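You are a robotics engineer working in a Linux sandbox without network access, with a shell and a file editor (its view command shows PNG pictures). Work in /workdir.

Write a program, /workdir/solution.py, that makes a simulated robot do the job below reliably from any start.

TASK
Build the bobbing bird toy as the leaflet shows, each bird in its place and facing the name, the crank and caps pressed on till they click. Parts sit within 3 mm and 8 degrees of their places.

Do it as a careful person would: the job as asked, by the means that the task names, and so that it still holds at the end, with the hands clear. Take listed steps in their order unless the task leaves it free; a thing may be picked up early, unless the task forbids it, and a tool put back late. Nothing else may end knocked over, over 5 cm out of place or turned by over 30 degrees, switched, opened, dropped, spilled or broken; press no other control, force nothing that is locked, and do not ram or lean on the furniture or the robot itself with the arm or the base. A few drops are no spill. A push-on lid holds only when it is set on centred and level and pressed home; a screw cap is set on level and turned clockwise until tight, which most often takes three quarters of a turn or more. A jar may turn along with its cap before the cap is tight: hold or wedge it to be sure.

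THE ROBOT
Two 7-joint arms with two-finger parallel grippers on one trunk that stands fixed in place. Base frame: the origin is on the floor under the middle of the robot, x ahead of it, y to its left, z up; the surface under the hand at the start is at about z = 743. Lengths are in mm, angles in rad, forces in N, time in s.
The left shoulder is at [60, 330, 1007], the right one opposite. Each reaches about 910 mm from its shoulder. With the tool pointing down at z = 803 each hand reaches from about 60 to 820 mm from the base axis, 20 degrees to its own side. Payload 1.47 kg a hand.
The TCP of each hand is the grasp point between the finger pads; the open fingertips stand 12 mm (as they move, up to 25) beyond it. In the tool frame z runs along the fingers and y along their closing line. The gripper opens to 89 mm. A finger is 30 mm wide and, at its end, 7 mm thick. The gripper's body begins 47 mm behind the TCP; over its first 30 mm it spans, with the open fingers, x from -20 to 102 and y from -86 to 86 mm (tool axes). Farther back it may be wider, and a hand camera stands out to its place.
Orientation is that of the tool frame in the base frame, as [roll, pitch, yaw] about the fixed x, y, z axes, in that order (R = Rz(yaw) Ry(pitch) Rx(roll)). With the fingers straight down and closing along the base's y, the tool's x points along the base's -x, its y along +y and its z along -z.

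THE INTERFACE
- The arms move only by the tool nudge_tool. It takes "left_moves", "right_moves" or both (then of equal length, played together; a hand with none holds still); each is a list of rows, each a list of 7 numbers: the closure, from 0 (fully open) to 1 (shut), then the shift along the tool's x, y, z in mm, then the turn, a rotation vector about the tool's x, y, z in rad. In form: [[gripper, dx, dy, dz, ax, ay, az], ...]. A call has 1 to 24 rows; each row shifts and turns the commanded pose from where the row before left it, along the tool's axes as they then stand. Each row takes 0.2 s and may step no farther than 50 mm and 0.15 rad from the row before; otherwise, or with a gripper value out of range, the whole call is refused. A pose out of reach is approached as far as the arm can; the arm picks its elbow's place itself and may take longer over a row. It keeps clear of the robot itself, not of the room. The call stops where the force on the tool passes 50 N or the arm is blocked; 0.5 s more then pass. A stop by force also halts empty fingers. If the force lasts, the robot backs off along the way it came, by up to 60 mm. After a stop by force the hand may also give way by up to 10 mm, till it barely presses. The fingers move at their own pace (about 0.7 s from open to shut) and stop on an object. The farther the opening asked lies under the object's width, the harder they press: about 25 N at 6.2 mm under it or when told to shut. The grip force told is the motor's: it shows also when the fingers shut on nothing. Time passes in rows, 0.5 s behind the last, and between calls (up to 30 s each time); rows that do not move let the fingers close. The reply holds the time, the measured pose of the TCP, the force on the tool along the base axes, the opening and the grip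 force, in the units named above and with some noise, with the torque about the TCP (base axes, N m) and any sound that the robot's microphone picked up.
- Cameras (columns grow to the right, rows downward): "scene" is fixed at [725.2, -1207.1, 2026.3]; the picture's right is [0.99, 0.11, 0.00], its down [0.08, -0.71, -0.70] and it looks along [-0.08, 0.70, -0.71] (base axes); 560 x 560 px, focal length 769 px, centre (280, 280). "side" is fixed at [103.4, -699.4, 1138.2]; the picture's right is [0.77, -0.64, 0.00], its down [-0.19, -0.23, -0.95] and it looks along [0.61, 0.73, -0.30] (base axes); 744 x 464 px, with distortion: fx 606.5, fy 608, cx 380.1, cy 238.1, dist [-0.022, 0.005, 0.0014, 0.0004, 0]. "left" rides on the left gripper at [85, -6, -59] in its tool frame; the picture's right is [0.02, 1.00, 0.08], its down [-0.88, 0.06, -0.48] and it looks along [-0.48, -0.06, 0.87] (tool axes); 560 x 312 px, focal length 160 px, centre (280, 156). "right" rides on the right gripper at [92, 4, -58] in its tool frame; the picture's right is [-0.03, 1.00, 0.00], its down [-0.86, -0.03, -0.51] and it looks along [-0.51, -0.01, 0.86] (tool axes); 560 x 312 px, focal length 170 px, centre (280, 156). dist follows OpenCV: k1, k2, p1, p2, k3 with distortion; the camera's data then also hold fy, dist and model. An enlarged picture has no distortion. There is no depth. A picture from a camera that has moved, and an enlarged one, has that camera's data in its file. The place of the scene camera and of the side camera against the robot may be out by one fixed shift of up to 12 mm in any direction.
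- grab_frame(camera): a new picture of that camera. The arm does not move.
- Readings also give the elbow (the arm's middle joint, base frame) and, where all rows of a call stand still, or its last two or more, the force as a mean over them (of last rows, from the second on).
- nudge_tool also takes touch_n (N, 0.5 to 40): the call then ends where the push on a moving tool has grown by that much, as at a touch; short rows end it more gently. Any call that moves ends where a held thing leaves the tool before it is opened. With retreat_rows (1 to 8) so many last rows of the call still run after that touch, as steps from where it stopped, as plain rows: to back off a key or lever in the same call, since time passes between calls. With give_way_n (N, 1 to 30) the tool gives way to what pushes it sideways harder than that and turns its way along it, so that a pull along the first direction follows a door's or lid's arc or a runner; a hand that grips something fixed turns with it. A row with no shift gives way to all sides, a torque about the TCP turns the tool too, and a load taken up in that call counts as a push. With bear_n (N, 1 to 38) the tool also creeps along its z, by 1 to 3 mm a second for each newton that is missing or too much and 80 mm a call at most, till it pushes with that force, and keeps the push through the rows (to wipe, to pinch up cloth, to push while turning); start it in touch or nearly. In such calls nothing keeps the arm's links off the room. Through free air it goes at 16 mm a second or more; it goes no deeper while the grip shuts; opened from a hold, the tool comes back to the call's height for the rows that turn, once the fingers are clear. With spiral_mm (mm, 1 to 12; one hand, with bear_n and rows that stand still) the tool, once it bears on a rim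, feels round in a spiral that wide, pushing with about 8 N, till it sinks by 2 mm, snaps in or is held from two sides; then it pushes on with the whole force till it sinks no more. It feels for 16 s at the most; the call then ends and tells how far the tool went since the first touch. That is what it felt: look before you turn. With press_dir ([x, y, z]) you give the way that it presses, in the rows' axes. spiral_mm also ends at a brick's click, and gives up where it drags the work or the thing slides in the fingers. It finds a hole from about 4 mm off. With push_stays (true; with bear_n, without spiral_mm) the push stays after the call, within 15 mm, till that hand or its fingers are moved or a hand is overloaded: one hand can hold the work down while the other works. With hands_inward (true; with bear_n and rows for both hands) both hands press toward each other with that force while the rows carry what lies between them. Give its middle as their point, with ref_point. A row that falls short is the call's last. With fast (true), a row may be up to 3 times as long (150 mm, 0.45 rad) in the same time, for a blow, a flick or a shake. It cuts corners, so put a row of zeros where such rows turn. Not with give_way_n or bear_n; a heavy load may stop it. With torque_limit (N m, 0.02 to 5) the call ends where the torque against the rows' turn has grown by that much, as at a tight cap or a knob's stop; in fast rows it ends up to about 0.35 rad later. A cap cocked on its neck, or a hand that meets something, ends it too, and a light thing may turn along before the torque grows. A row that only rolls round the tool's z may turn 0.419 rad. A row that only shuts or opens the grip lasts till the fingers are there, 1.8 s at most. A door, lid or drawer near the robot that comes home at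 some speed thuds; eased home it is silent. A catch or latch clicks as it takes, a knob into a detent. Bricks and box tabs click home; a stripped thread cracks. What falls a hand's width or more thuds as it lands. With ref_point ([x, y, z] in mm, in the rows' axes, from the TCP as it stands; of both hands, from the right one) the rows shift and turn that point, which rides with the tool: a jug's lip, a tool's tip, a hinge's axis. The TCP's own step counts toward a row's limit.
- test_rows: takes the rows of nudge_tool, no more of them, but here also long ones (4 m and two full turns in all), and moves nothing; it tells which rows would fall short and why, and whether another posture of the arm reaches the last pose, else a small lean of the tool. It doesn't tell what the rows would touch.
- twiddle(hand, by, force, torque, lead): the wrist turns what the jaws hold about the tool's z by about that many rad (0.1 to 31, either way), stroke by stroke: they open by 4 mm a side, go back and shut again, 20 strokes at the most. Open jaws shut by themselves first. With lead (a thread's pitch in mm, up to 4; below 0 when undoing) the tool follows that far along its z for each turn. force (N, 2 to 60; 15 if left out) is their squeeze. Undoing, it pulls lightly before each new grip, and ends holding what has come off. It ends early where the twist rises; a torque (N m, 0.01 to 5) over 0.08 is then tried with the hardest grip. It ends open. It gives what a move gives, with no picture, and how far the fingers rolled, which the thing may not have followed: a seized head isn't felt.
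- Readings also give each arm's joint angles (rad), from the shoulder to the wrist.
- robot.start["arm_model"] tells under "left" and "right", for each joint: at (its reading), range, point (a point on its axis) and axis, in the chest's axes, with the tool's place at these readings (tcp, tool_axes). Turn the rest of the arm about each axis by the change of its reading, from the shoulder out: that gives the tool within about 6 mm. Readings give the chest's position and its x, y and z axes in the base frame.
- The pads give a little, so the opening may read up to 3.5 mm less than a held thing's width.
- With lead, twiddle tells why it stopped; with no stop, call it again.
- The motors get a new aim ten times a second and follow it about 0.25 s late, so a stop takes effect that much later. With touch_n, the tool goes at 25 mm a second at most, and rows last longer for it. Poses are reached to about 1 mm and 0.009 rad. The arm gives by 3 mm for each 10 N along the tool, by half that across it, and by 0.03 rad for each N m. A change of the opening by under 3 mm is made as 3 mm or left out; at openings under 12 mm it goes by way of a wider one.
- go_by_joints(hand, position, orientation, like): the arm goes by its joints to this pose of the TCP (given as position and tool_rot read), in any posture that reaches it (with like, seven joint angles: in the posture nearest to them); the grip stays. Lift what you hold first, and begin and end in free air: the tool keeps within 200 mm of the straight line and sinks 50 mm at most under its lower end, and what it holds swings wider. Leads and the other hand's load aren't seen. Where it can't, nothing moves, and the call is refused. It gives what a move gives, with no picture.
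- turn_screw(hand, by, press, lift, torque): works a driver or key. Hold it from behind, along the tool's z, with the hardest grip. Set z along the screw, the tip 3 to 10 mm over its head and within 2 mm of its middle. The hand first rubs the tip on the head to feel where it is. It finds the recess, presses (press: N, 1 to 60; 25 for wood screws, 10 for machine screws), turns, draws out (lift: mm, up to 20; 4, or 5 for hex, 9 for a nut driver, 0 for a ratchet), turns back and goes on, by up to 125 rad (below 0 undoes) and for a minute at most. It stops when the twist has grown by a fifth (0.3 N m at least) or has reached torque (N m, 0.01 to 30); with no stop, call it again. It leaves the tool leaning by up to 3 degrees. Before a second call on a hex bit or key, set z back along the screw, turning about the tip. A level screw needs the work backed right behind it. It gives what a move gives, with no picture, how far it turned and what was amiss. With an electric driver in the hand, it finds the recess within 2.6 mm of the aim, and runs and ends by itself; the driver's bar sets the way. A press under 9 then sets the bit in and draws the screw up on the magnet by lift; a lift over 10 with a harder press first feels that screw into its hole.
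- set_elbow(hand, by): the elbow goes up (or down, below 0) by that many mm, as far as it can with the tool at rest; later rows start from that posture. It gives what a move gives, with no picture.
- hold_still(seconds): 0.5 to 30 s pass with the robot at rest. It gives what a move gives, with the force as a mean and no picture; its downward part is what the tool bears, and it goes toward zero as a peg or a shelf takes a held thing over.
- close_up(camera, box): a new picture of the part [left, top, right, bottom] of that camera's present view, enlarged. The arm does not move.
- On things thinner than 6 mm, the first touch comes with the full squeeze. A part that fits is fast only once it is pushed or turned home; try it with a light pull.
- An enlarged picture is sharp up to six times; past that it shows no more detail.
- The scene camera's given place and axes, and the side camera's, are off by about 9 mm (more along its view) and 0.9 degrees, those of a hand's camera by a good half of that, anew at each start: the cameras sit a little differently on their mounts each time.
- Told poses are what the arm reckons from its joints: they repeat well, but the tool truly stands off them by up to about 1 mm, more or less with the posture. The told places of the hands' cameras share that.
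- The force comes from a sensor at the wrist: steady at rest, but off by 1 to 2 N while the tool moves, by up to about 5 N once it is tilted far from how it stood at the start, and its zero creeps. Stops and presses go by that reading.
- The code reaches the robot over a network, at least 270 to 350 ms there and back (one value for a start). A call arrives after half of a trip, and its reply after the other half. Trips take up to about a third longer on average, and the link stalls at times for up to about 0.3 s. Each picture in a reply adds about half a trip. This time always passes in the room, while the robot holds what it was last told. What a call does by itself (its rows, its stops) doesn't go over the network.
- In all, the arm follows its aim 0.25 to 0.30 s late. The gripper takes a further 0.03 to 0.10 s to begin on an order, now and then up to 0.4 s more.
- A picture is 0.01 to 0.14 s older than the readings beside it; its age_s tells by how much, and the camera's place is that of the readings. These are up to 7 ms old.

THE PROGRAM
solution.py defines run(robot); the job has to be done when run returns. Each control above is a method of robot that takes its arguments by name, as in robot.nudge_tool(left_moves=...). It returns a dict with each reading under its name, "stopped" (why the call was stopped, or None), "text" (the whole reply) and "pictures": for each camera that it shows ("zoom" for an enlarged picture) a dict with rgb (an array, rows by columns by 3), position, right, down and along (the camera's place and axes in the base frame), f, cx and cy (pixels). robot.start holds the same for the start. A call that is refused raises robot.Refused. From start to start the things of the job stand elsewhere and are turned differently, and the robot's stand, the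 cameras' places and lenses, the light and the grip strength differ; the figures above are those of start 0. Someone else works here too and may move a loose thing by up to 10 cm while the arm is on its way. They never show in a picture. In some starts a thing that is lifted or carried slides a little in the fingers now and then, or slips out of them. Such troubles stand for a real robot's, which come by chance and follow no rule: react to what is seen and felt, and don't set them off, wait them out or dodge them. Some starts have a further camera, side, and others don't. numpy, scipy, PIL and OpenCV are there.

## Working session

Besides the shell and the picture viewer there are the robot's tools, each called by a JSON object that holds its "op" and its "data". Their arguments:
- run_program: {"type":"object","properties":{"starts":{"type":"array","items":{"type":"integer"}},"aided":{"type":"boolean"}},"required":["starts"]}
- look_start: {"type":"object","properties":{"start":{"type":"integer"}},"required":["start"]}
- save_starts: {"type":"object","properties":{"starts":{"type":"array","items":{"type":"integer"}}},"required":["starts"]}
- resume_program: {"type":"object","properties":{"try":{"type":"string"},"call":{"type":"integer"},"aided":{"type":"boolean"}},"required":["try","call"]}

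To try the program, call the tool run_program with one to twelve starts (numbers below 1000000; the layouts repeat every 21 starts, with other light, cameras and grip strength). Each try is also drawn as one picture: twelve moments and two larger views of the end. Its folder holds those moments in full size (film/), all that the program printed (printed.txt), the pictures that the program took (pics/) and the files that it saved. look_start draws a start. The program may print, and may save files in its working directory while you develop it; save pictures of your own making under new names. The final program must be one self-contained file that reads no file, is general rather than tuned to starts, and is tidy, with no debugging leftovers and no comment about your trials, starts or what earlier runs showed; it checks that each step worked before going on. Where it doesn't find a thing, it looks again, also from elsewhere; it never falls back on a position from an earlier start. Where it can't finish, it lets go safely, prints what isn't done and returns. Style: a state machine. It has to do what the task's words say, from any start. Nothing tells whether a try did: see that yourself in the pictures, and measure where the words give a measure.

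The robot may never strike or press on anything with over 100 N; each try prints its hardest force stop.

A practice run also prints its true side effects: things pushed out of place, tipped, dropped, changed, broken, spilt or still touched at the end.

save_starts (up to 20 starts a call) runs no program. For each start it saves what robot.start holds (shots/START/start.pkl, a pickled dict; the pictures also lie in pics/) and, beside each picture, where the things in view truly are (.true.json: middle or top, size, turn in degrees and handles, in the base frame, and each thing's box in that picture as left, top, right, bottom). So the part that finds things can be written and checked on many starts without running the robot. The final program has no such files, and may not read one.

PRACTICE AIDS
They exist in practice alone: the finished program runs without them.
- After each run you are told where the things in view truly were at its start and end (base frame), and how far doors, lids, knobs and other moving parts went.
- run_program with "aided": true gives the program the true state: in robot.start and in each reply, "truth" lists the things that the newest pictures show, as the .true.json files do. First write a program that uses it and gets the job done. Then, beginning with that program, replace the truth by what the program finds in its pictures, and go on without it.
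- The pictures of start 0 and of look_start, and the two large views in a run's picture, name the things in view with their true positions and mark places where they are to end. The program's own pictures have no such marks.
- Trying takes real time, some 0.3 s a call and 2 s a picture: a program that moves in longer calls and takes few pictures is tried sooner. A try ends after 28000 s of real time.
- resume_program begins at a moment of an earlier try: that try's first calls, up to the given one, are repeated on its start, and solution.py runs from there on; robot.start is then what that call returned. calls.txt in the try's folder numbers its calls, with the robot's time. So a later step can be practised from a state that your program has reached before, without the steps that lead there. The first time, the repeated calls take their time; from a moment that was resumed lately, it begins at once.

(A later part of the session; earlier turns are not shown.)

```bash
cd /workdir && cat src/c_parts.py src/d_vision.py
```

```text
# --------------------------------------------------------------------------- the kit
# Sizes in mm; the whole kit may be some percent larger or smaller, which is measured.
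# Toy axes: x along the frame toward the crank, y from the name toward the pins, z up.

BOARD_HALF, BOARD_THICKNESS = np.array([156.1, 351.4]), 11.5
POST_INNER, POST_OUTER, POST_HALF, POST_TOP = 76.14, 89.88, 29.28, 69.8
PIN_X, PIN_Y, PIN_TOP = 82.95, 19.5, 98.3
SHAFT_RADIUS, SHAFT_Z, SHOULDER, STUB_END = 5.75, 44.05, 94.64, 103.44
CAM_PITCH, CAM_RADIUS, CAM_THROW = 48.82, 15.31, 2.92
CAM_PHASES = np.radians([90, 210, 330])
DECK_HALF, DECK_HEIGHT = np.array([92.5, 27.1]), 17.2
CRANK_RADIUS, CRANK_THICKNESS = 19.44, 12.68
CAP_RADIUS, CAP_HEIGHT = 8.62, 19.35
ROD_HALF, ROD_LENGTH = 4.89, 58.4
BIRD_HALF, SOCKET_DEPTH = 11.6, 12.0


def frame_shape(scale):
    plate = [(1.4, 1.4, 1.45), (0, 1.4, 2.85), (1.4, 0, 2.85), (0, 1.4, 14.2), (1.4, 0, 14.2), (1.4, 1.4, 15.6)]
    solids = [Solid([(a * (97.36 - dx), b * (41.26 - dy), z)
                     for a in (-1, 1) for b in (-1, 1) for dx, dy, z in plate], "wood")]
    prong = [(POST_HALF, 15.6), (POST_HALF, POST_TOP), (8.64, POST_TOP), (6.31, 64.4), (6.31, 15.6)]
    for end in (-1, 1):
        xs = (end * POST_INNER, end * POST_OUTER)
        solids.append(box(xs, (-8, 8), (15.6, SHAFT_Z - SHAFT_RADIUS), "wood"))
        solids += [Solid([(x, side * y, z) for x in xs for y, z in prong], "wood") for side in (-1, 1)]
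        solids.append(lathe([(3.9, POST_TOP), (3.9, PIN_TOP - 1.3), (2.6, PIN_TOP)], "pale", end * PIN_X, PIN_Y, 20))
    return Shape(solids, (), 3.0, scale)


def shaft_shape(scale):
    """Along z, the stub for the crank at its upper end."""
    solids = [lathe([(4.75, -95.64), (SHAFT_RADIUS, -SHOULDER), (SHAFT_RADIUS, SHOULDER)], "pale", sides=20),
              lathe([(3.68, SHOULDER), (3.68, STUB_END - 1), (2.68, STUB_END)], "pale", sides=16)]
    solids += [lathe([(9.4, end * 69.81), (9.4, end * 74.27)], "dark", sides=24) for end in (-1, 1)]
    for z, phase in zip((-CAM_PITCH, 0, CAM_PITCH), CAM_PHASES):
        solids.append(lathe([(CAM_RADIUS, z - 6.65), (CAM_RADIUS, z + 6.65)], "red",
                            CAM_THROW * np.cos(phase), CAM_THROW * np.sin(phase)))
    return Shape(solids, (), 2.5, scale)


def deck_shape(scale):
    rims = []
    for z, normal in ((0, -Z), (DECK_HEIGHT, Z)):
        rims += [(ring(5.26 * 2 ** 0.5, z, x, 0, 4), normal) for x in (-CAM_PITCH, 0, CAM_PITCH)]
        rims += [(ring(4.22, z, x, PIN_Y, 20), normal) for x in (-PIN_X, PIN_X)]
    return Shape([box(*np.outer(DECK_HALF, (-1, 1)), (0, DECK_HEIGHT), "dark")], rims, 2.0, scale)


def crank_shape(scale):
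    """The hole faces -z; the knob stands toward -y."""
    radius, thick = CRANK_RADIUS, CRANK_THICKNESS
    solids = [lathe([(radius - 1, 0), (radius, 1), (radius, thick - 1), (radius - 1, thick)], "dark", sides=48),
              lathe([(2.9, thick), (3.1, 16.5)], "red", 0, -12.6, 16),
              lathe([(3.1, 16.5), (4.77, 19.8), (4.77, 26.9), (3.6, 28.1)], "red", 0, -12.6, 20)]
    return Shape(solids, [(ring(4.3, 0, sides=16), -Z)], 1.5, scale)


def cap_shape(scale):
    profile = [(CAP_RADIUS, 0), (CAP_RADIUS, 11.24), (7.44, 15), (4.66, 17.8), (2, CAP_HEIGHT)]
    return Shape([lathe(profile, "brown")], [(ring(4.3, 0, sides=16), -Z)], 1.0, scale)


def rod_shape(scale):
    wide, narrow = ROD_HALF * 2 ** 0.5, (ROD_HALF - 1.16) * 2 ** 0.5
    profile = [(narrow, 0), (wide, 1.17), (wide, ROD_LENGTH - 1.17), (narrow, ROD_LENGTH)]
    return Shape([lathe(profile, "pale", sides=4)], (), 1.2, scale)


def bird_shape(scale, paint):
    """The beak points along -y. Sections are given as place, height, half width and half height."""
    def loft(sections, colour):
        angles = np.arange(12) * np.pi / 6
        rings = [np.c_[a * np.cos(angles), np.full(12, y), z + b * np.sin(angles)] for y, z, a, b in sections]
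        return [Solid(np.vstack(pair), colour) for pair in zip(rings, rings[1:])]

    beak = [(-34.1, 38.75, 0.4, 0.4), (-25.3, 38.75, 1.85, 1.95)]
    body = [(-25.3, 39.0, 2.3, 2.8), (-24.0, 38.65, 5.54, 6.27), (-18.7, 39.0, 8.12, 8.3), (-11.8, 35.6, 10.4, 12.8),
            (-4.0, 28.4, 11.7, 16.7), (5.9, 25.3, 11.4, 14.4), (15.4, 26.3, 8.44, 9.87), (23.3, 30.3, 5.27, 4.28)]
    tail = [body[-1], (38.75, 40.1, 6.5, 1.74)]
    socket = lathe([(10.2, 0), (10.2, 14.2), (8.5, 16)], paint, sides=24)
    return Shape(loft(beak, "wood") + loft(body, paint) + loft(tail, "brown") + [socket], (), 1.5, scale)


def mat_shape(scale):
    corners = np.array([(-1, -1, 0), (1, -1, 0), (1, 1, 0), (-1, 1, 0)]) * [*(BOARD_HALF - 2.5), 0]
    return Shape([Solid(np.vstack([corners, (0, 0, -1)]), "mat")], (), 8.0, scale)


def fixtures_shape(scale):
    """What is built onto the board (x away from the robot): rod block, shaft rests, crank tray, pegs."""
    solids = [box((58.7, 87.7), (170, 312), (0, 15.6), "wood"), box((-87, -48), (-212, -190), (0, 7), "wood")]
    for y in (-84.5, 85.5):
        solids += [box(xs, (y - 4.8, y + 4.8), (0, top), "wood")
                   for xs, top in (((73.7, 102.8), 17.5), ((73.7, 81.2), 25), ((95.3, 102.8), 25))]
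    solids += [box((54, 63), (y - 4.5, y + 4.5), (0, 6), "wood") for y in (-176, -239, -302.5)]
    return Shape(solids, (), 2.5, scale)



# How each paint differs from the mat in log(red / green) and log(green / blue), and how widely that varies.
TINTS = {"green": (-0.09, 0.40, 0.07, 0.14), "red": (0.74, 0.0, 0.15, 0.18), "pale": (0.20, 0.09, 0.06, 0.08),
         "brown": (0.45, 0.18, 0.11, 0.15), "dark": (0.35, 0.0, 0.09, 0.11), "wood": (0.34, 0.28, 0.10, 0.15)}
BIRD_NAMES = {"red": "red bird", "pale": "white bird", "green": "green bird"}


def spins(axis, count, about=(0, 0, 0)):
    return np.array([turn(axis * 2 * np.pi * k / count, np.asarray(about, float)) for k in range(count)])


class Part:
    """One part of the kit: its form, the ways it can lie, where it is and where it belongs."""

    def __init__(self, kind, scale, paint=None):
        self.kind, self.name = kind, BIRD_NAMES.get(paint, kind)
        self.pose = self.in_hand = self.seat = None
        self.twins = np.eye(4)[None]
        if kind == "frame":
            self.shape, self.paint, self.undersides = frame_shape(scale), "wood", [-Z]
        elif kind == "camshaft":
            self.shape, self.paint, self.undersides = shaft_shape(scale), "red", [-Y, X, Y, -X]
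        elif kind == "crank":
            self.shape, self.paint = crank_shape(scale), "dark"
            self.undersides = [-Y, -Z, unit((0, 0.5, 0.87)), X, -X, Y]
        elif kind == "deck":
            self.shape, self.paint, self.undersides = deck_shape(scale), "dark", [-Z, -Y, Y]
            self.twins = spins(Y, 2, self.shape.centre)
        elif kind == "cap":
            self.shape, self.paint, self.undersides = cap_shape(scale), "brown", [-Z, X, Z]
            self.twins = spins(Z, 24)
        elif kind == "rod":
            self.shape, self.paint, self.undersides = rod_shape(scale), "pale", [-Z, X]
            self.twins = (spins(Y, 2, self.shape.centre)[:, None] @ spins(Z, 4)).reshape(-1, 4, 4)
        else:
            self.shape, self.paint, self.undersides = bird_shape(scale, paint), paint, [-Z, X, -X]

    def lying(self, underside):
        """Its distinct poses on that side, with its middle over the origin."""
        pose = turn(swing(underside, -Z))
        middle = apply(pose, self.shape.centre)
        pose = shift(-middle[0], -middle[1], -apply(pose, self.shape.corners)[:, 2].min()) @ pose
        alike = np.sum(self.twins[:, :3, :3] @ underside @ underside > 0.999)
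        return headings(pose, np.arange(0, 360 / alike, 5 if self.shape.radius > 60 else 15))

# --------------------------------------------------------------------------- pictures


def camera_pose(data):
    """The camera's pose as a picture's data tell it."""
    along = unit(data["along"])
    return frames(data["position"], unit(np.cross(data["down"], along)), along)


class Picture:
    """One picture, with its camera's pose and the bodies that may hide something in it."""

    def __init__(self, data, pose, screens=(), mat_tint=0.0):
        self.pose, self.screens, self.mat_tint = pose, list(screens), mat_tint
        self.f, self.centre = data["f"], np.array([data["cx"], data["cy"]]) - 0.5
        self.rgb = np.asarray(data["rgb"], np.float32) / 255
        self.size = np.array(self.rgb.shape[1::-1])
        self.lab = cv2.GaussianBlur(cv2.cvtColor(self.rgb, cv2.COLOR_RGB2Lab), (0, 0), 0.7)
        self.lab *= np.float32([1, 1.5, 1.5])
        self.edge_maps = {}

    @property
    def eye(self):
        return self.pose[:3, 3]

    def project(self, points):
        local = (points - self.eye) @ self.pose[:3, :3]
        return self.centre + self.f * local[..., :2] / np.maximum(local[..., 2:], 1e-3)

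    def holds(self, pixels, border=2):
        return np.all((pixels >= border) & (pixels <= self.size - 1 - border), axis=-1)

    def pixels_per_mm(self, point):
        return self.f / max((point - self.eye) @ self.pose[:3, 2], 1.0)

    def shows(self, points, screens=(), margin=0.5):
        """Whether points lie in the picture and nothing known stands before them."""
        seen = self.holds(self.project(points))
        for shape, pose in self.screens + list(screens):
            back = inv(pose)
            seen[seen] = ~shape.hides(apply(back, points[seen]), apply(back, self.eye), margin)
        return seen

    def tints(self, points):
        return -np.diff(np.log(sample(self.rgb, self.project(points)) + 0.02), axis=-1)

    def painted(self, points, tints):
        """How well (0 to 1) the colours seen at some points agree with a paint, or each with its own."""
        tints = np.asarray(tints)
        return 1 / (1 + (norm((self.tints(points) - self.mat_tint - tints[..., :2]) / tints[..., 2:]) / 2.4) ** 6)

    def edge_map(self, reach):
        """For each of eight directions, how clear an edge runs within reach (pixels) of each pixel."""
        reach = int(np.clip(round(reach), 1, 12))
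        if reach not in self.edge_maps:
            dx, dy = (cv2.Sobel(self.lab, cv2.CV_32F, *order, scale=1 / 8) for order in ((1, 0), (0, 1)))
            even, odd = dot(dy, dy) - dot(dx, dx), -2 * dot(dx, dy)
            slope, doubled = np.hypot(even, odd) ** 0.5, np.arctan2(odd, even)
            clarity = np.clip(1.3 * (slope - 0.7) / (slope + 1.5), 0, 1)
            disc = cv2.getStructuringElement(cv2.MORPH_ELLIPSE, (2 * reach + 1, 2 * reach + 1))
            layers = []
            for angle in np.arange(8, dtype=np.float32) * np.float32(np.pi / 4):
                layer = clarity * np.clip(2.5 * np.cos(doubled - angle) - 1.2, 0, 1)
                layers.append(np.uint8(200 * cv2.blur(cv2.dilate(layer, disc), (reach | 1, reach | 1)) + 55 * layer))
            self.edge_maps[reach] = np.array(layers)
        return self.edge_maps[reach]


def sample(image, pixels):
    """An image's values between its pixels, for an array of pixels of any form."""
    flat = pixels.reshape(-1, 2).astype(np.float32)
    padded = np.zeros((len(flat) // 1024 + 1, 1024, 2), np.float32)
    padded.reshape(-1, 2)[:len(flat)] = flat
    values = cv2.remap(image, padded, None, cv2.INTER_LINEAR, borderMode=cv2.BORDER_REPLICATE)
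    return values.reshape((-1,) + image.shape[2:])[:len(flat)].reshape(pixels.shape[:-1] + image.shape[2:])


class Outline:
    """The edges of a posed shape that a picture should show, and the picture's edges near them."""

    PEAKS = 3

    def __init__(self, picture, shape, pose, screens=()):
        index, weights = shape.seen_edges(apply(inv(pose), picture.eye))
        world = apply(pose, shape.points[index])
        seen = picture.shows(world, screens)
        self.picture, self.index, world = picture, index[seen], world[seen]
        self.points = shape.points[self.index]
        self.pixels = picture.project(world)
        along = picture.project(world + 0.1 * shape.tangents[self.index] @ pose[:3, :3].T) - self.pixels
        self.along = unit(along)
        self.across = self.along[:, ::-1] * [1, -1]
        self.weights = weights[seen] * shape.lengths[self.index] * norm(along) * 10

    def find_edges(self, reach):
        """Notes the clearest edges of the same direction within reach (pixels) of each sample."""
        steps = np.arange(-int(reach) - 2, int(reach) + 3)
        grid = (self.pixels[:, None, None] + self.across[:, None, None] * steps[:, None]
                + self.along[:, None, None] * np.array([-1.5, 0, 1.5])[:, None, None])
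        colours = sample(self.picture.lab, grid)
        profile = colours.mean(1)
        slope = norm(profile[:, 2:] - profile[:, :-2]) / 2
        askew = norm(colours[:, 2, 2:-2] - colours[:, 0, 2:-2]) / 3
        before, here, after = slope[:, :-2], slope[:, 1:-1], slope[:, 2:]
        peak = (here > before) & (here >= after) & (askew < 0.6 * here)
        offsets = steps[2:-2] + 0.5 * (before - after) / np.minimum(before - 2 * here + after, -1e-6)
        strength = np.where(peak, np.maximum(here - 0.7, 0) / (here + 1.5), 0)
        best = np.argsort(-strength, axis=1)[:, :self.PEAKS]
        self.strength = np.take_along_axis(strength, best, 1)
        self.offsets = np.where(self.strength > 0, np.take_along_axis(offsets, best, 1), 0)
        return self

    def moved_by(self, pose):
        """How far (pixels) each sample moves across its edge when the shape takes this pose."""
        return dot(self.picture.project(apply(pose, self.points)) - self.pixels, self.across)

    def misses(self, moved, spread):
        """The distance from each moved sample to its likeliest edge, and how likely that edge is."""
        gaps = self.offsets - moved[..., None]
        belief = self.strength / (1 + (gaps / spread) ** 2) ** 2
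        best = belief.argmax(-1)[..., None]
        return np.take_along_axis(gaps, best, -1)[..., 0], np.take_along_axis(belief, best, -1)[..., 0]


def fit_edges(pictures, shape, place, doubts, reaches, screens=(), slack=0.3):
    """Finds the values x for which the shape, posed by place(x, picture), lies on the pictures' edges.

    doubts tell how far each value may stray from 0, reaches (mm) how far edges are sought round by
    round, and slack (mm) how far a camera may stand off its place. Returns x, and for each picture
    the share of the outline that was found.
    """
    n = len(doubts)
    doubts = np.r_[doubts, np.full(3 * len(pictures), slack)]
    x = np.zeros(len(doubts))

    def posed(values, k):
        return shift(*values[n + 3 * k:n + 3 * k + 3]) @ place(values[:n], pictures[k])

    for reach in reaches:
        views = []
        for k, picture in enumerate(pictures):
            pose = posed(x, k)
            zoom = picture.pixels_per_mm(apply(pose, shape.centre))
            outline = Outline(picture, shape, pose, screens).find_edges(max(reach * zoom, 2.5))
            slopes = np.zeros((len(outline.points), len(x)))
            for j in [*range(n), *range(n + 3 * k, n + 3 * k + 3)]:
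                slopes[:, j] = outline.moved_by(posed(x + 1e-4 * np.eye(len(x))[j], k)) / 1e-4
            views.append((outline, slopes, max(reach * zoom / 2, 0.8)))
        step = np.zeros(len(x))
        for _ in range(6):
            matrix, pull = np.diag(doubts ** -2.0), -x / doubts ** 2
            for outline, slopes, spread in views:
                moved = slopes @ step
                gaps, belief = outline.misses(moved, spread)
                weights = 0.3 * belief * outline.weights / spread ** 2
                matrix += slopes.T @ (slopes * weights[:, None])
                pull += slopes.T @ (weights * (gaps + moved))
            step = np.linalg.solve(matrix, pull)
        x += step
    found = [np.sum(outline.weights * np.minimum(outline.misses(slopes @ step, 2 * spread)[1] / 0.4, 1))
             / max(outline.weights.sum(), 20) for outline, slopes, spread in views]
    return x[:n], np.array(found)


def nudged(pose, x, about):
    """A pose shifted by x[:3] and turned by x[3:6] about a point given in its own axes."""
    return shift(*x[:3]) @ turn(x[3:6], apply(pose, about)) @ pose



def match_edges(picture, shape, poses, spots, reach, count=64):
    """How much of the shape's outline a picture has, for each pose shifted to each of some nearby spots."""
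    middle = spots.mean(0)
    layers = picture.edge_map(reach * picture.pixels_per_mm(middle))
    shifts = np.float32((spots - middle) @ picture.pose[:3, :3])
    scores = np.zeros((len(poses), len(spots)))
    for k, pose in enumerate(inv(picture.pose) @ shift(*middle) @ poses):
        index, weights = shape.seen_edges(inv(pose)[:3, 3])
        points, tangents = apply(pose, shape.points[index]), shape.tangents[index] @ pose[:3, :3].T
        along = tangents[:, :2] - points[:, :2] * tangents[:, 2:] / points[:, 2:]
        run = np.cumsum(weights * shape.lengths[index] * norm(along))
        picked = np.searchsorted(run, (np.arange(count) + 0.5) * run[-1] / count)
        direction = np.round(np.arctan2(along[picked, 1], along[picked, 0]) * 8 / np.pi).astype(int) % 8
        x, y, z = np.float32(points[picked]).T[:, None] + shifts.T[..., None]
        columns = np.clip(picture.f * x / z + (picture.centre[0] + 0.5), 0, picture.size[0] - 1).astype(int)
        rows = np.clip(picture.f * y / z + (picture.centre[1] + 0.5), 0, picture.size[1] - 1).astype(int)
        scores[k] = layers[direction, rows, columns].mean(1) / 255
    return scores


def search(pictures, shape, poses, spots, reach, screens=(), count=1):
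    """The likeliest distinct placings of a shape: one of the poses, shifted to one of the spots."""
    scores, views = np.zeros((len(poses), len(spots))), np.full(len(spots), 0.3)
    cells = np.unique(spots[:, :2] // (40 * reach), axis=0, return_inverse=True)[1].ravel()
    middles = spots + apply(poses, shape.centre[None]).mean(0)
    for picture in pictures:
        seen = picture.shows(middles, screens)
        views += seen
        for cell in np.unique(cells[seen]):
            chosen = seen & (cells == cell)
            scores[:, chosen] += match_edges(picture, shape, poses, spots[chosen], reach)
    best, found = scores.max(0, initial=0) / views, []
    while len(found) < count and best.max(initial=0) > 0:
        k = best.argmax()
        found.append((best[k], shift(*spots[k]) @ poses[scores[:, k].argmax()]))
        best[norm(spots - spots[k]) < 4 * reach] = 0
    return found


def grid(xs, ys, step, z=0.0):
    """Points spread over a level rectangle."""
    x, y = np.mgrid[xs[0]:xs[1] + 1e-6:step, ys[0]:ys[1] + 1e-6:step].reshape(2, -1)
    return np.c_[x, y, np.full(len(x), z)]


def headings(pose, degrees):
    """A pose turned about the upright through the origin by each of some angles."""
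    return np.array([turn(Z * angle) @ pose for angle in np.radians(degrees)])
```

```bash
cd /workdir && cat src/e_arm.py src/f_bench.py
```

```text
# --------------------------------------------------------------------------- arms

UPPER_ARM, UPPER_BEND, FOREARM, FOREARM_BEND = 297.7, 0.1773, 351.2, 0.2225
WRIST_OFFSET, TOOL_LENGTH, WIDEST_GAP = 76.0, 247.0, 88.9


def solve_joints(shoulder, tool):
    """Joint angles (elbow up, signs of the right arm) for tool poses, and how awkward each is.

    The strain is 0 well inside the arm's range and above 1 where the pose should not be asked for.
    """
    axis, x_axis = tool[..., :3, 2], tool[..., :3, 0]
    flange = tool[..., :3, 3] - TOOL_LENGTH * axis - shoulder
    hinge = unit(np.cross(Z, flange))
    for _ in range(8):
        out = unit(np.cross(axis, hinge))
        wrist = flange - WRIST_OFFSET * out
        span = np.clip(norm(wrist), 100, UPPER_ARM + FOREARM - 0.1)
        slope = angle_between(Z, wrist)
        lean = slope - np.arccos((UPPER_ARM ** 2 + span ** 2 - FOREARM ** 2) / (2 * UPPER_ARM * span)) - UPPER_BEND
        dip = slope + np.arccos((FOREARM ** 2 + span ** 2 - UPPER_ARM ** 2) / (2 * FOREARM * span)) + FOREARM_BEND
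        ahead = unit(wrist * [1, 1, 0])
        side = np.cross(Z, ahead)
        forearm = np.sin(dip)[..., None] * ahead + np.cos(dip)[..., None] * Z
        bend = np.cross(forearm, axis)
        sign = np.where(dot(bend, side) < 0, -1, 1)
        hinge, last_hinge = unit(bend) * sign[..., None], hinge
    swivel = np.arctan2(dot(np.cross(side, hinge), forearm), dot(side, hinge))
    nod = sign * angle_between(forearm, axis)
    roll = np.arctan2(dot(np.cross(out, x_axis), axis), dot(out, x_axis))
    joints = np.stack([np.arctan2(ahead[..., 1], ahead[..., 0]), lean, 0 * lean, dip - lean, swivel, nod, roll], -1)
    strain = np.max([0 * lean, (norm(wrist) - 590) / 48, (300 - norm(wrist[..., :2])) / 100, (0.6 - abs(nod)) / 0.35,
                     (abs(swivel) - 1.1) / 0.35, (abs(roll) - 2.7) / 0.32, (-nod - 1.2) / 0.3,
                     norm(hinge - last_hinge) / 0.01], axis=0)
    return joints, strain


def arm_places(shoulder, joints):
    """The tool's pose at some joint angles, and balls (middle, radius) that enclose the arm."""
    upper = shift(*shoulder) @ turn(Z * joints[0]) @ turn(Y * joints[1]) @ turn(Z * joints[2]) @ shift(52.5, 0, 293)
    fore = upper @ turn(Y * joints[3]) @ shift(-77.5, 0, 342.5) @ turn(Z * joints[4])
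    tool = fore @ turn(Y * joints[5]) @ shift(-WRIST_OFFSET, 0, TOOL_LENGTH) @ turn(Z * (joints[6] + np.pi))
    balls = [(*upper[:3, 3], 100), (*fore[:3, 3], 75)]
    balls += [(*apply(fore, (0, 0, -back)), 70) for back in (70, 140, 210, 280)]
    balls += [(*apply(tool, (0, 0, -back)), 55) for back in (120, 165, 210, 255)]
    balls += [(*apply(tool, middle), 45) for middle in ((0, 0, -5), (0, 50, -60), (0, -50, -60), (85, 0, -75))]
    return tool, np.array(balls)


def fingertip(gap):
    """How far the fingertips stand beyond the TCP at an opening."""
    return np.sqrt(55.0 ** 2 - (gap / 2 - 9) ** 2) - 29.9


def hand_bulk(gap, mount):
    """The gripper at an opening, with its camera, in the tool's axes."""
    tip, half, solids = fingertip(gap), gap / 2, []
    for side in (-1, 1):
        for width, ys, zs in ((16, (0, 7), (-42, 0)), (13, (5, 12), (-42, -11)), (16, (1, 20), (-56, -38))):
            solids.append(box((-width, width), side * (half + np.array(ys)), tip + np.array(zs)))
        links = [(half + 4, tip - 46), (half + 20, tip - 42), (half + 34, tip - 56), (64 + half / 2, -50 - half / 4),
                 (64 + half / 2, -64 - half / 4), (50, -100), (15, -80)]
        solids.append(Solid([(x, side * y, z) for x in (-16, 16) for y, z in links]))
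    solids.append(Solid([(a * x, b * y, z) for a in (-1, 1) for b in (-1, 1)
                         for x, y, z in ((20, 55, -36), (38, 52, -125), (38, 40, -150))]))
    solids += [box((-64, -30), (-22, 22), (-140, -78)), lathe([(55, -150), (55, -200)], None, sides=8)]
    camera = box((-15, 15), (-15, 15), (-28, 4)).moved(mount)
    root = box((25, 40), (-8, 8), (-135, -112))
    solids += [camera, Solid(np.vstack([root.corners, (camera.corners + 2 * camera.centre) / 3]))]
    return Bulk(solids)



class Trouble(Exception):
    """A step did not go as it should."""


class Arm:
    """One arm, with its gripper and its camera."""

    def __init__(self, robot, side):
        start = robot.start
        self.robot, self.side, self.sign = robot, side, 1 if side == "left" else -1
        self.mirror = np.array([-self.sign, 1] * 3 + [-self.sign])
        self.shoulder = np.add(start["chest position"], start["arm_model"][side]["point"][0])
        self.lens = Picture(start["pictures"][side], camera_pose(start["pictures"][side]))
        self.closure, self.load, self.mat_tint = 0.0, None, 0.0
        self.note(start)
        self.told_mount = inv(self.pose) @ self.lens.pose
        self.set_mount(self.told_mount)

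    def set_mount(self, mount):
        self.mount, self.hands = mount, {}

    def hand(self, gap):
        """The gripper's bulk at an opening, and points all over it."""
        gap = int(np.clip(round(gap), 0, WIDEST_GAP))
        if gap not in self.hands:
            bulk = hand_bulk(gap, self.mount)
            points = [solid.corners for solid in bulk.solids]
            points += [np.array(solid.edge_samples(8))[:, :3] for solid in bulk.solids]
            points += [solid.skin_samples(14)[0] for solid in bulk.solids]
            points = np.vstack(points)
            self.hands[gap] = bulk, points[bulk.distance(points) > -0.5]
        return self.hands[gap]

    def note(self, reply):
        self.pose = shift(*reply[self.side + "_position"])
        self.pose[:3, :3] = Rotation.from_euler("xyz", reply[self.side + "_tool_rot"]).as_matrix()
        self.joints = np.array(reply[self.side + "_joint angles"]) * self.mirror
        self.force, self.gap = np.array(reply[self.side + "_ft_force"]), reply[self.side + "_finger_gap"]
        self.stopped, self.text = reply["stopped"], reply["text"]
        if self.load:
            self.load.pose = self.pose @ self.load.in_hand

    def strain(self, poses):
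        return solve_joints(self.shoulder, poses)[1]

    def raised(self, pose, level):
        """A pose lifted to at least some height, and drawn toward the shoulder if it is then too far."""
        pose = shift(0, 0, max(level - pose[2, 3], 0)) @ pose
        inward = unit((self.shoulder - pose[:3, 3]) * [1, 1, 0])
        choices = np.array([shift(*inward * step) @ pose for step in range(0, 150, 5)])
        return choices[np.argmin(np.maximum(self.strain(choices), 1))]

    def play(self, rows, **options):
        rows = [[self.closure, *map(float, row)] for row in rows]
        self.note(self.robot.nudge_tool(**{self.side + "_moves": rows}, **options))

    def glide(self, *goals, pace=30.0, **options):
        """Moves in straight lines through some poses, by so many mm a row."""
        rows = []
        for pose, goal in zip((self.pose,) + goals, goals):
            change = inv(pose) @ goal
            way, spin = change[:3, 3], rotvec(change)
            count = int(max(norm(way) / pace, norm(spin) / 0.1)) + 1
            rows += [[*(way @ turn(spin * k / count)[:3, :3] / count), *(spin / count)] for k in range(count)]
        for first in range(0, len(rows), 24):
            self.play(rows[first:first + 24], **options)
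            if self.stopped:
                break

    def move_to(self, *goals, **options):
        """Glides through free air."""
        self.glide(*goals, **options)
        if self.stopped:
            raise Trouble("the %s hand was stopped: %s" % (self.side, self.stopped))

    def settle_at(self, goal):
        """Corrects the last small error of a move."""
        for _ in range(3):
            error = inv(self.pose) @ goal
            LOG("settle", error[:3, 3], 1000 * rotvec(error))
            if norm(error[:3, 3]) < 0.4 and norm(rotvec(error)) < 0.004:
                break
            self.move_to(goal)

    def swing_to(self, goal, splits=2):
        """Goes by the joints; a swing that is refused as too wide is made in halves."""
        joints = solve_joints(self.shoulder, goal)[0]
        angles = Rotation.from_matrix(goal[:3, :3]).as_euler("xyz")
        try:
            self.note(self.robot.go_by_joints(hand=self.side, position=goal[:3, 3].tolist(),
                                              orientation=angles.tolist(), like=(joints * self.mirror).tolist()))
        except self.robot.Refused as refusal:
            if not splits:
                raise Trouble("the %s arm: %s" % (self.side, refusal)) from refusal
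            self.swing_to(arm_places(self.shoulder, (self.joints + joints) / 2)[0], splits - 1)
            self.swing_to(goal, splits - 1)
        if self.stopped:
            raise Trouble("the %s hand was stopped: %s" % (self.side, self.stopped))

    def set_gap(self, gap):
        self.closure = float(np.clip(1 - gap / WIDEST_GAP, 0, 1))
        self.play(np.zeros((2, 6)))

    def look(self, points, detail=0.0):
        """A picture of the part of the view that holds some points, with at least so many pixels a mm."""
        lens, camera = self.lens, self.pose @ self.mount
        local = apply(inv(camera), points)
        pixels = lens.centre + 0.5 + lens.f * local[:, :2] / np.maximum(local[:, 2:], 20)
        low, high = np.clip([pixels.min(0), pixels.max(0)], 0, lens.size)
        zoom = np.clip(detail * np.median(local[:, 2]) / lens.f, 1, 6)
        tiles = np.maximum(np.ceil((high - low) * zoom / lens.size - 0.1), 1).astype(int)
        tile = lens.size / np.clip(np.min(tiles * lens.size / np.maximum(high - low, 1)), tiles.max(), 6)
        corner = np.clip((low + high - tiles * tile) / 2, 0, np.maximum(lens.size - tiles * tile, 0))
        shots = []
        for row, column in np.ndindex(tiles[1], tiles[0]):
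            left_top = corner + tile * (column, row)
            box_ = np.minimum([left_top, left_top + tile], lens.size).ravel().tolist()
            shots.append(self.robot.close_up(camera=self.side, box=box_)["pictures"]["zoom"])
        rows = [np.hstack([shot["rgb"] for shot in shots[k:k + tiles[0]]]) for k in range(0, len(shots), tiles[0])]
        tool = camera_pose(shots[0]) @ inv(self.told_mount)
        return Picture({**shots[0], "rgb": np.vstack(rows)}, tool @ self.mount,
                       [(self.hand(self.gap)[0], tool)], self.mat_tint)


# --------------------------------------------------------------------------- the bench

WORK_PLACE = np.array([640.0, 0.0, 752.0])  # before the robot, a board's thickness above the table


class Terrain:
    """A height map, by the millimetre, of all that a hand has to stay above."""

    ORIGIN, SIZE = np.array([100, -850]), np.array([1000, 1700])

    def __init__(self, heights, bodies):
        self.heights, self.grown = np.float32(heights + np.zeros(self.SIZE, np.float32)), {}
        for bulk, pose in bodies:
            for solid in bulk.solids:
                corners, planes = apply(pose, solid.corners)[:, :2] - self.ORIGIN, solid.planes @ inv(pose)
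                low, high = np.clip([corners.min(0), corners.max(0) + 1], 0, self.SIZE).astype(int)
                x, y = np.ogrid[low[0]:high[0], low[1]:high[1]]
                top, bottom = 1e6, -1e6
                for a, b, c, d in planes:
                    level = -(a * (x + self.ORIGIN[0]) + b * (y + self.ORIGIN[1]) + d) / (c + 1e-9)
                    top, bottom = (np.minimum(top, level), bottom) if c > -1e-9 else (top, np.maximum(bottom, level))
                self.heights[x, y] = np.maximum(self.heights[x, y], np.where(top >= bottom, top, 0))

    def height(self, points, margin=0):
        """The greatest height within a margin (mm) round each point."""
        if margin not in self.grown:
            disc = cv2.getStructuringElement(cv2.MORPH_ELLIPSE, (2 * margin + 1, 2 * margin + 1))
            self.grown[margin] = cv2.dilate(self.heights, disc)
        cells = np.clip((points[..., :2] + (0.5 - self.ORIGIN)).astype(int), 0, self.SIZE - 1)
        return self.grown[margin][cells[..., 0], cells[..., 1]]

    def room(self, points, margin):
        """How far the lowest of some points stays above it."""
        return (points[..., 2] - self.height(points, margin)).min(-1)


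def surroundings(scale):
    """The room that is left to the leaflet behind the board and to whatever stands beside it."""
    depth, width = BOARD_HALF * scale
    leaflet = [(depth + x, y, z) for y in (-260, 290) for x, z in ((12, -20), (12, 0), (155, 270), (300, 270))]
    return Bulk([Solid(leaflet), lathe([(100, -20), (100, 25), (80, 55)], None, -76, -450, 12),
                 box((-250, 400), (-900, -530), (-20, 300)), box((-900, 400), (555, 1000), (-20, 1500)),
                 box((depth + 170, 600), (-900, 900), (-20, 1500))])


def ball_points(centre, radius):
    return centre + radius * unit([p for p in itertools.product((-1, 0, 1), repeat=3) if any(p)])


class Bench:
    """Both arms and what is known of the things before them; moves the hands about safely."""

    def __init__(self, robot):
        self.arms = [Arm(robot, "left"), Arm(robot, "right")]
        self.chance = np.random.default_rng(0)
        self.parts = []
        self.board = shift(*WORK_PLACE)

    def set_board(self, pose, scale, unknown_height=0.0):
        """Notes where the board lies; until the parts are found, anything up to some height may be on it."""
        self.board, self.scale, self.fixtures = pose, scale, fixtures_shape(scale)
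        slab = Bulk([box(*np.outer(BOARD_HALF * scale, (-1, 1)), (-20, 0))])
        self.floor = Terrain(pose[2, 3] - BOARD_THICKNESS * scale, [(slab, pose)])
        self.ground = Terrain(self.floor.heights + unknown_height, [(surroundings(scale), pose)])

    def other(self, arm):
        return self.arms[1 - self.arms.index(arm)]

    def bodies(self, but=()):
        """The shapes and poses of the board's fixtures and of the parts whose places are known."""
        parts = [part for part in self.parts if part.pose is not None and part not in but]
        return [(self.fixtures, self.board)] + [(part.shape, part.pose) for part in parts]

    def terrain(self, but=()):
        return Terrain(self.ground.heights, self.bodies([*but, *(arm.load for arm in self.arms)]))

    def elbow_room(self, arm, joints, other_joints):
        """The least distance between the two arms."""
        mine, theirs = arm_places(arm.shoulder, joints)[1], arm_places(self.other(arm).shoulder, other_joints)[1]
        return np.min(norm(mine[:, None, :3] - theirs[:, :3]) - mine[:, 3:] - theirs[:, 3])

    def travel(self, arm, goal, make_room=True):
        """Takes a hand to a pose: up as far as needed, across by the joints, and down."""
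        terrain, other, points = self.terrain(), self.other(arm), arm.hand(arm.gap)[1]
        if arm.load:
            points = np.vstack([points, apply(arm.load.in_hand, arm.load.shape.skin)])
        for level in np.arange(min(arm.pose[2, 3], goal[2, 3]), self.board[2, 3] + 480, 20):
            start, end = arm.raised(arm.pose, level), arm.raised(goal, level)
            now, first, last = solve_joints(arm.shoulder, np.array([arm.pose, start, end]))[0]
            way = np.linspace(arm.joints + wrap(first - now), last, 25)
            tools = np.array([arm_places(arm.shoulder, joints)[0] for joints in way])
            if terrain.room(apply(tools, points), 12).min() > 12:
                break
        else:
            raise Trouble("no free way for the %s hand" % arm.side)
        crowded = min(self.elbow_room(arm, joints, other.joints) for joints in way[::2]) < 10
        if crowded and make_room:
            self.rest(other)
        if start[2, 3] > arm.pose[2, 3] + 1:
            arm.move_to(start)
        arm.swing_to(end)
        if end[2, 3] > goal[2, 3] + 1:
            arm.move_to(goal)

    def resting_pose(self, arm):
        """Out of the other hand's way, with the camera toward the board."""
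        place = (430, self.board[1, 3] / 2 + 320 * arm.sign, self.board[2, 3] + 300)
        return frames(place, unit((-0.7, 0.7 * arm.sign, 0)), -Z) @ turn(-0.3 * Y)

    def rest(self, arm):
        if norm(arm.pose[:3, 3] - self.resting_pose(arm)[:3, 3]) > 20:
            self.travel(arm, self.resting_pose(arm), make_room=False)

    def nearer_arm(self, point):
        return min(self.arms, key=lambda arm: norm(point - arm.shoulder))

    def viewpoints(self, arm, points, distance, count, tries=2500):
        """Some tool poses from which the camera sees the points past the fingers, each from another side."""
        axis = unit(np.c_[self.chance.uniform(-0.5, 0.5, (tries, 2)), -np.ones(tries)])
        tools = frames(0.0, unit(np.cross(axis, self.chance.normal(size=(tries, 3)))), axis)
        top, bottom = -np.arctan(arm.lens.centre[1] / arm.lens.f), 0.2
        aims = self.chance.normal((0, (top + bottom) / 2), (0.2, 0.08), (tries, 2))
        aims = apply(arm.mount, distance * unit(np.c_[np.tan(aims), np.ones(tries)]))
        tools[:, :3, 3] = points.mean(0) - np.einsum("nij,nj->ni", tools[:, :3, :3], aims)
        tools = tools[arm.strain(tools) < 0.8]
        tools = tools[self.terrain().room(apply(tools, arm.hand(arm.gap)[1][::4]), 12) > 30]
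        if not len(tools):
            raise Trouble("the %s hand finds no place to look from" % arm.side)
        cameras = tools @ arm.mount
        local, rays = apply(inv(cameras), points), unit(points - cameras[:, None, :3, 3])
        rise = np.arctan2(local[..., 1], local[..., 2])
        worth = (rise > top) * (rise < bottom) * np.clip(-3 * rays[..., 2] - 1.3, 0.01, 1)
        novelty, chosen = np.full(worth.shape, 2.0), []
        for _ in range(count):
            k = np.argmax(np.sum(worth * novelty, axis=1) * (1 + 0.1 * rays[..., 2].mean(1)))
            apart = norm(rays - rays[k]) + norm(tools[:, None, :3, 2] - tools[k, :3, 2])
            novelty = np.minimum(novelty, apart + 2 * (1 - worth[k]))
            chosen.append(k)
        rolls = solve_joints(arm.shoulder, tools[chosen])[0][:, 6]
        return tools[chosen][np.argsort(rolls * np.sign(rolls.mean() - arm.joints[6]))]

    def look(self, arm, points, detail=0.0):
        picture, other = arm.look(points, detail), self.other(arm)
        picture.screens.append((other.hand(other.gap)[0], other.pose))
        return picture

    def look_at(self, arm, shape, pose, margin=12):
        return self.look(arm, np.vstack([apply(pose, shape.corners) + step for step in ball_points(0, margin)]))

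    def look_round(self, centre, radius, count):
        """Pictures of a place from several sides."""
        arm, points, pictures = self.nearer_arm(centre), ball_points(centre, radius), []
        for pose in self.viewpoints(arm, points, 130 + 1.4 * radius, count):
            self.travel(arm, pose)
            pictures.append(self.look(arm, points, 1.3))
        return pictures
```

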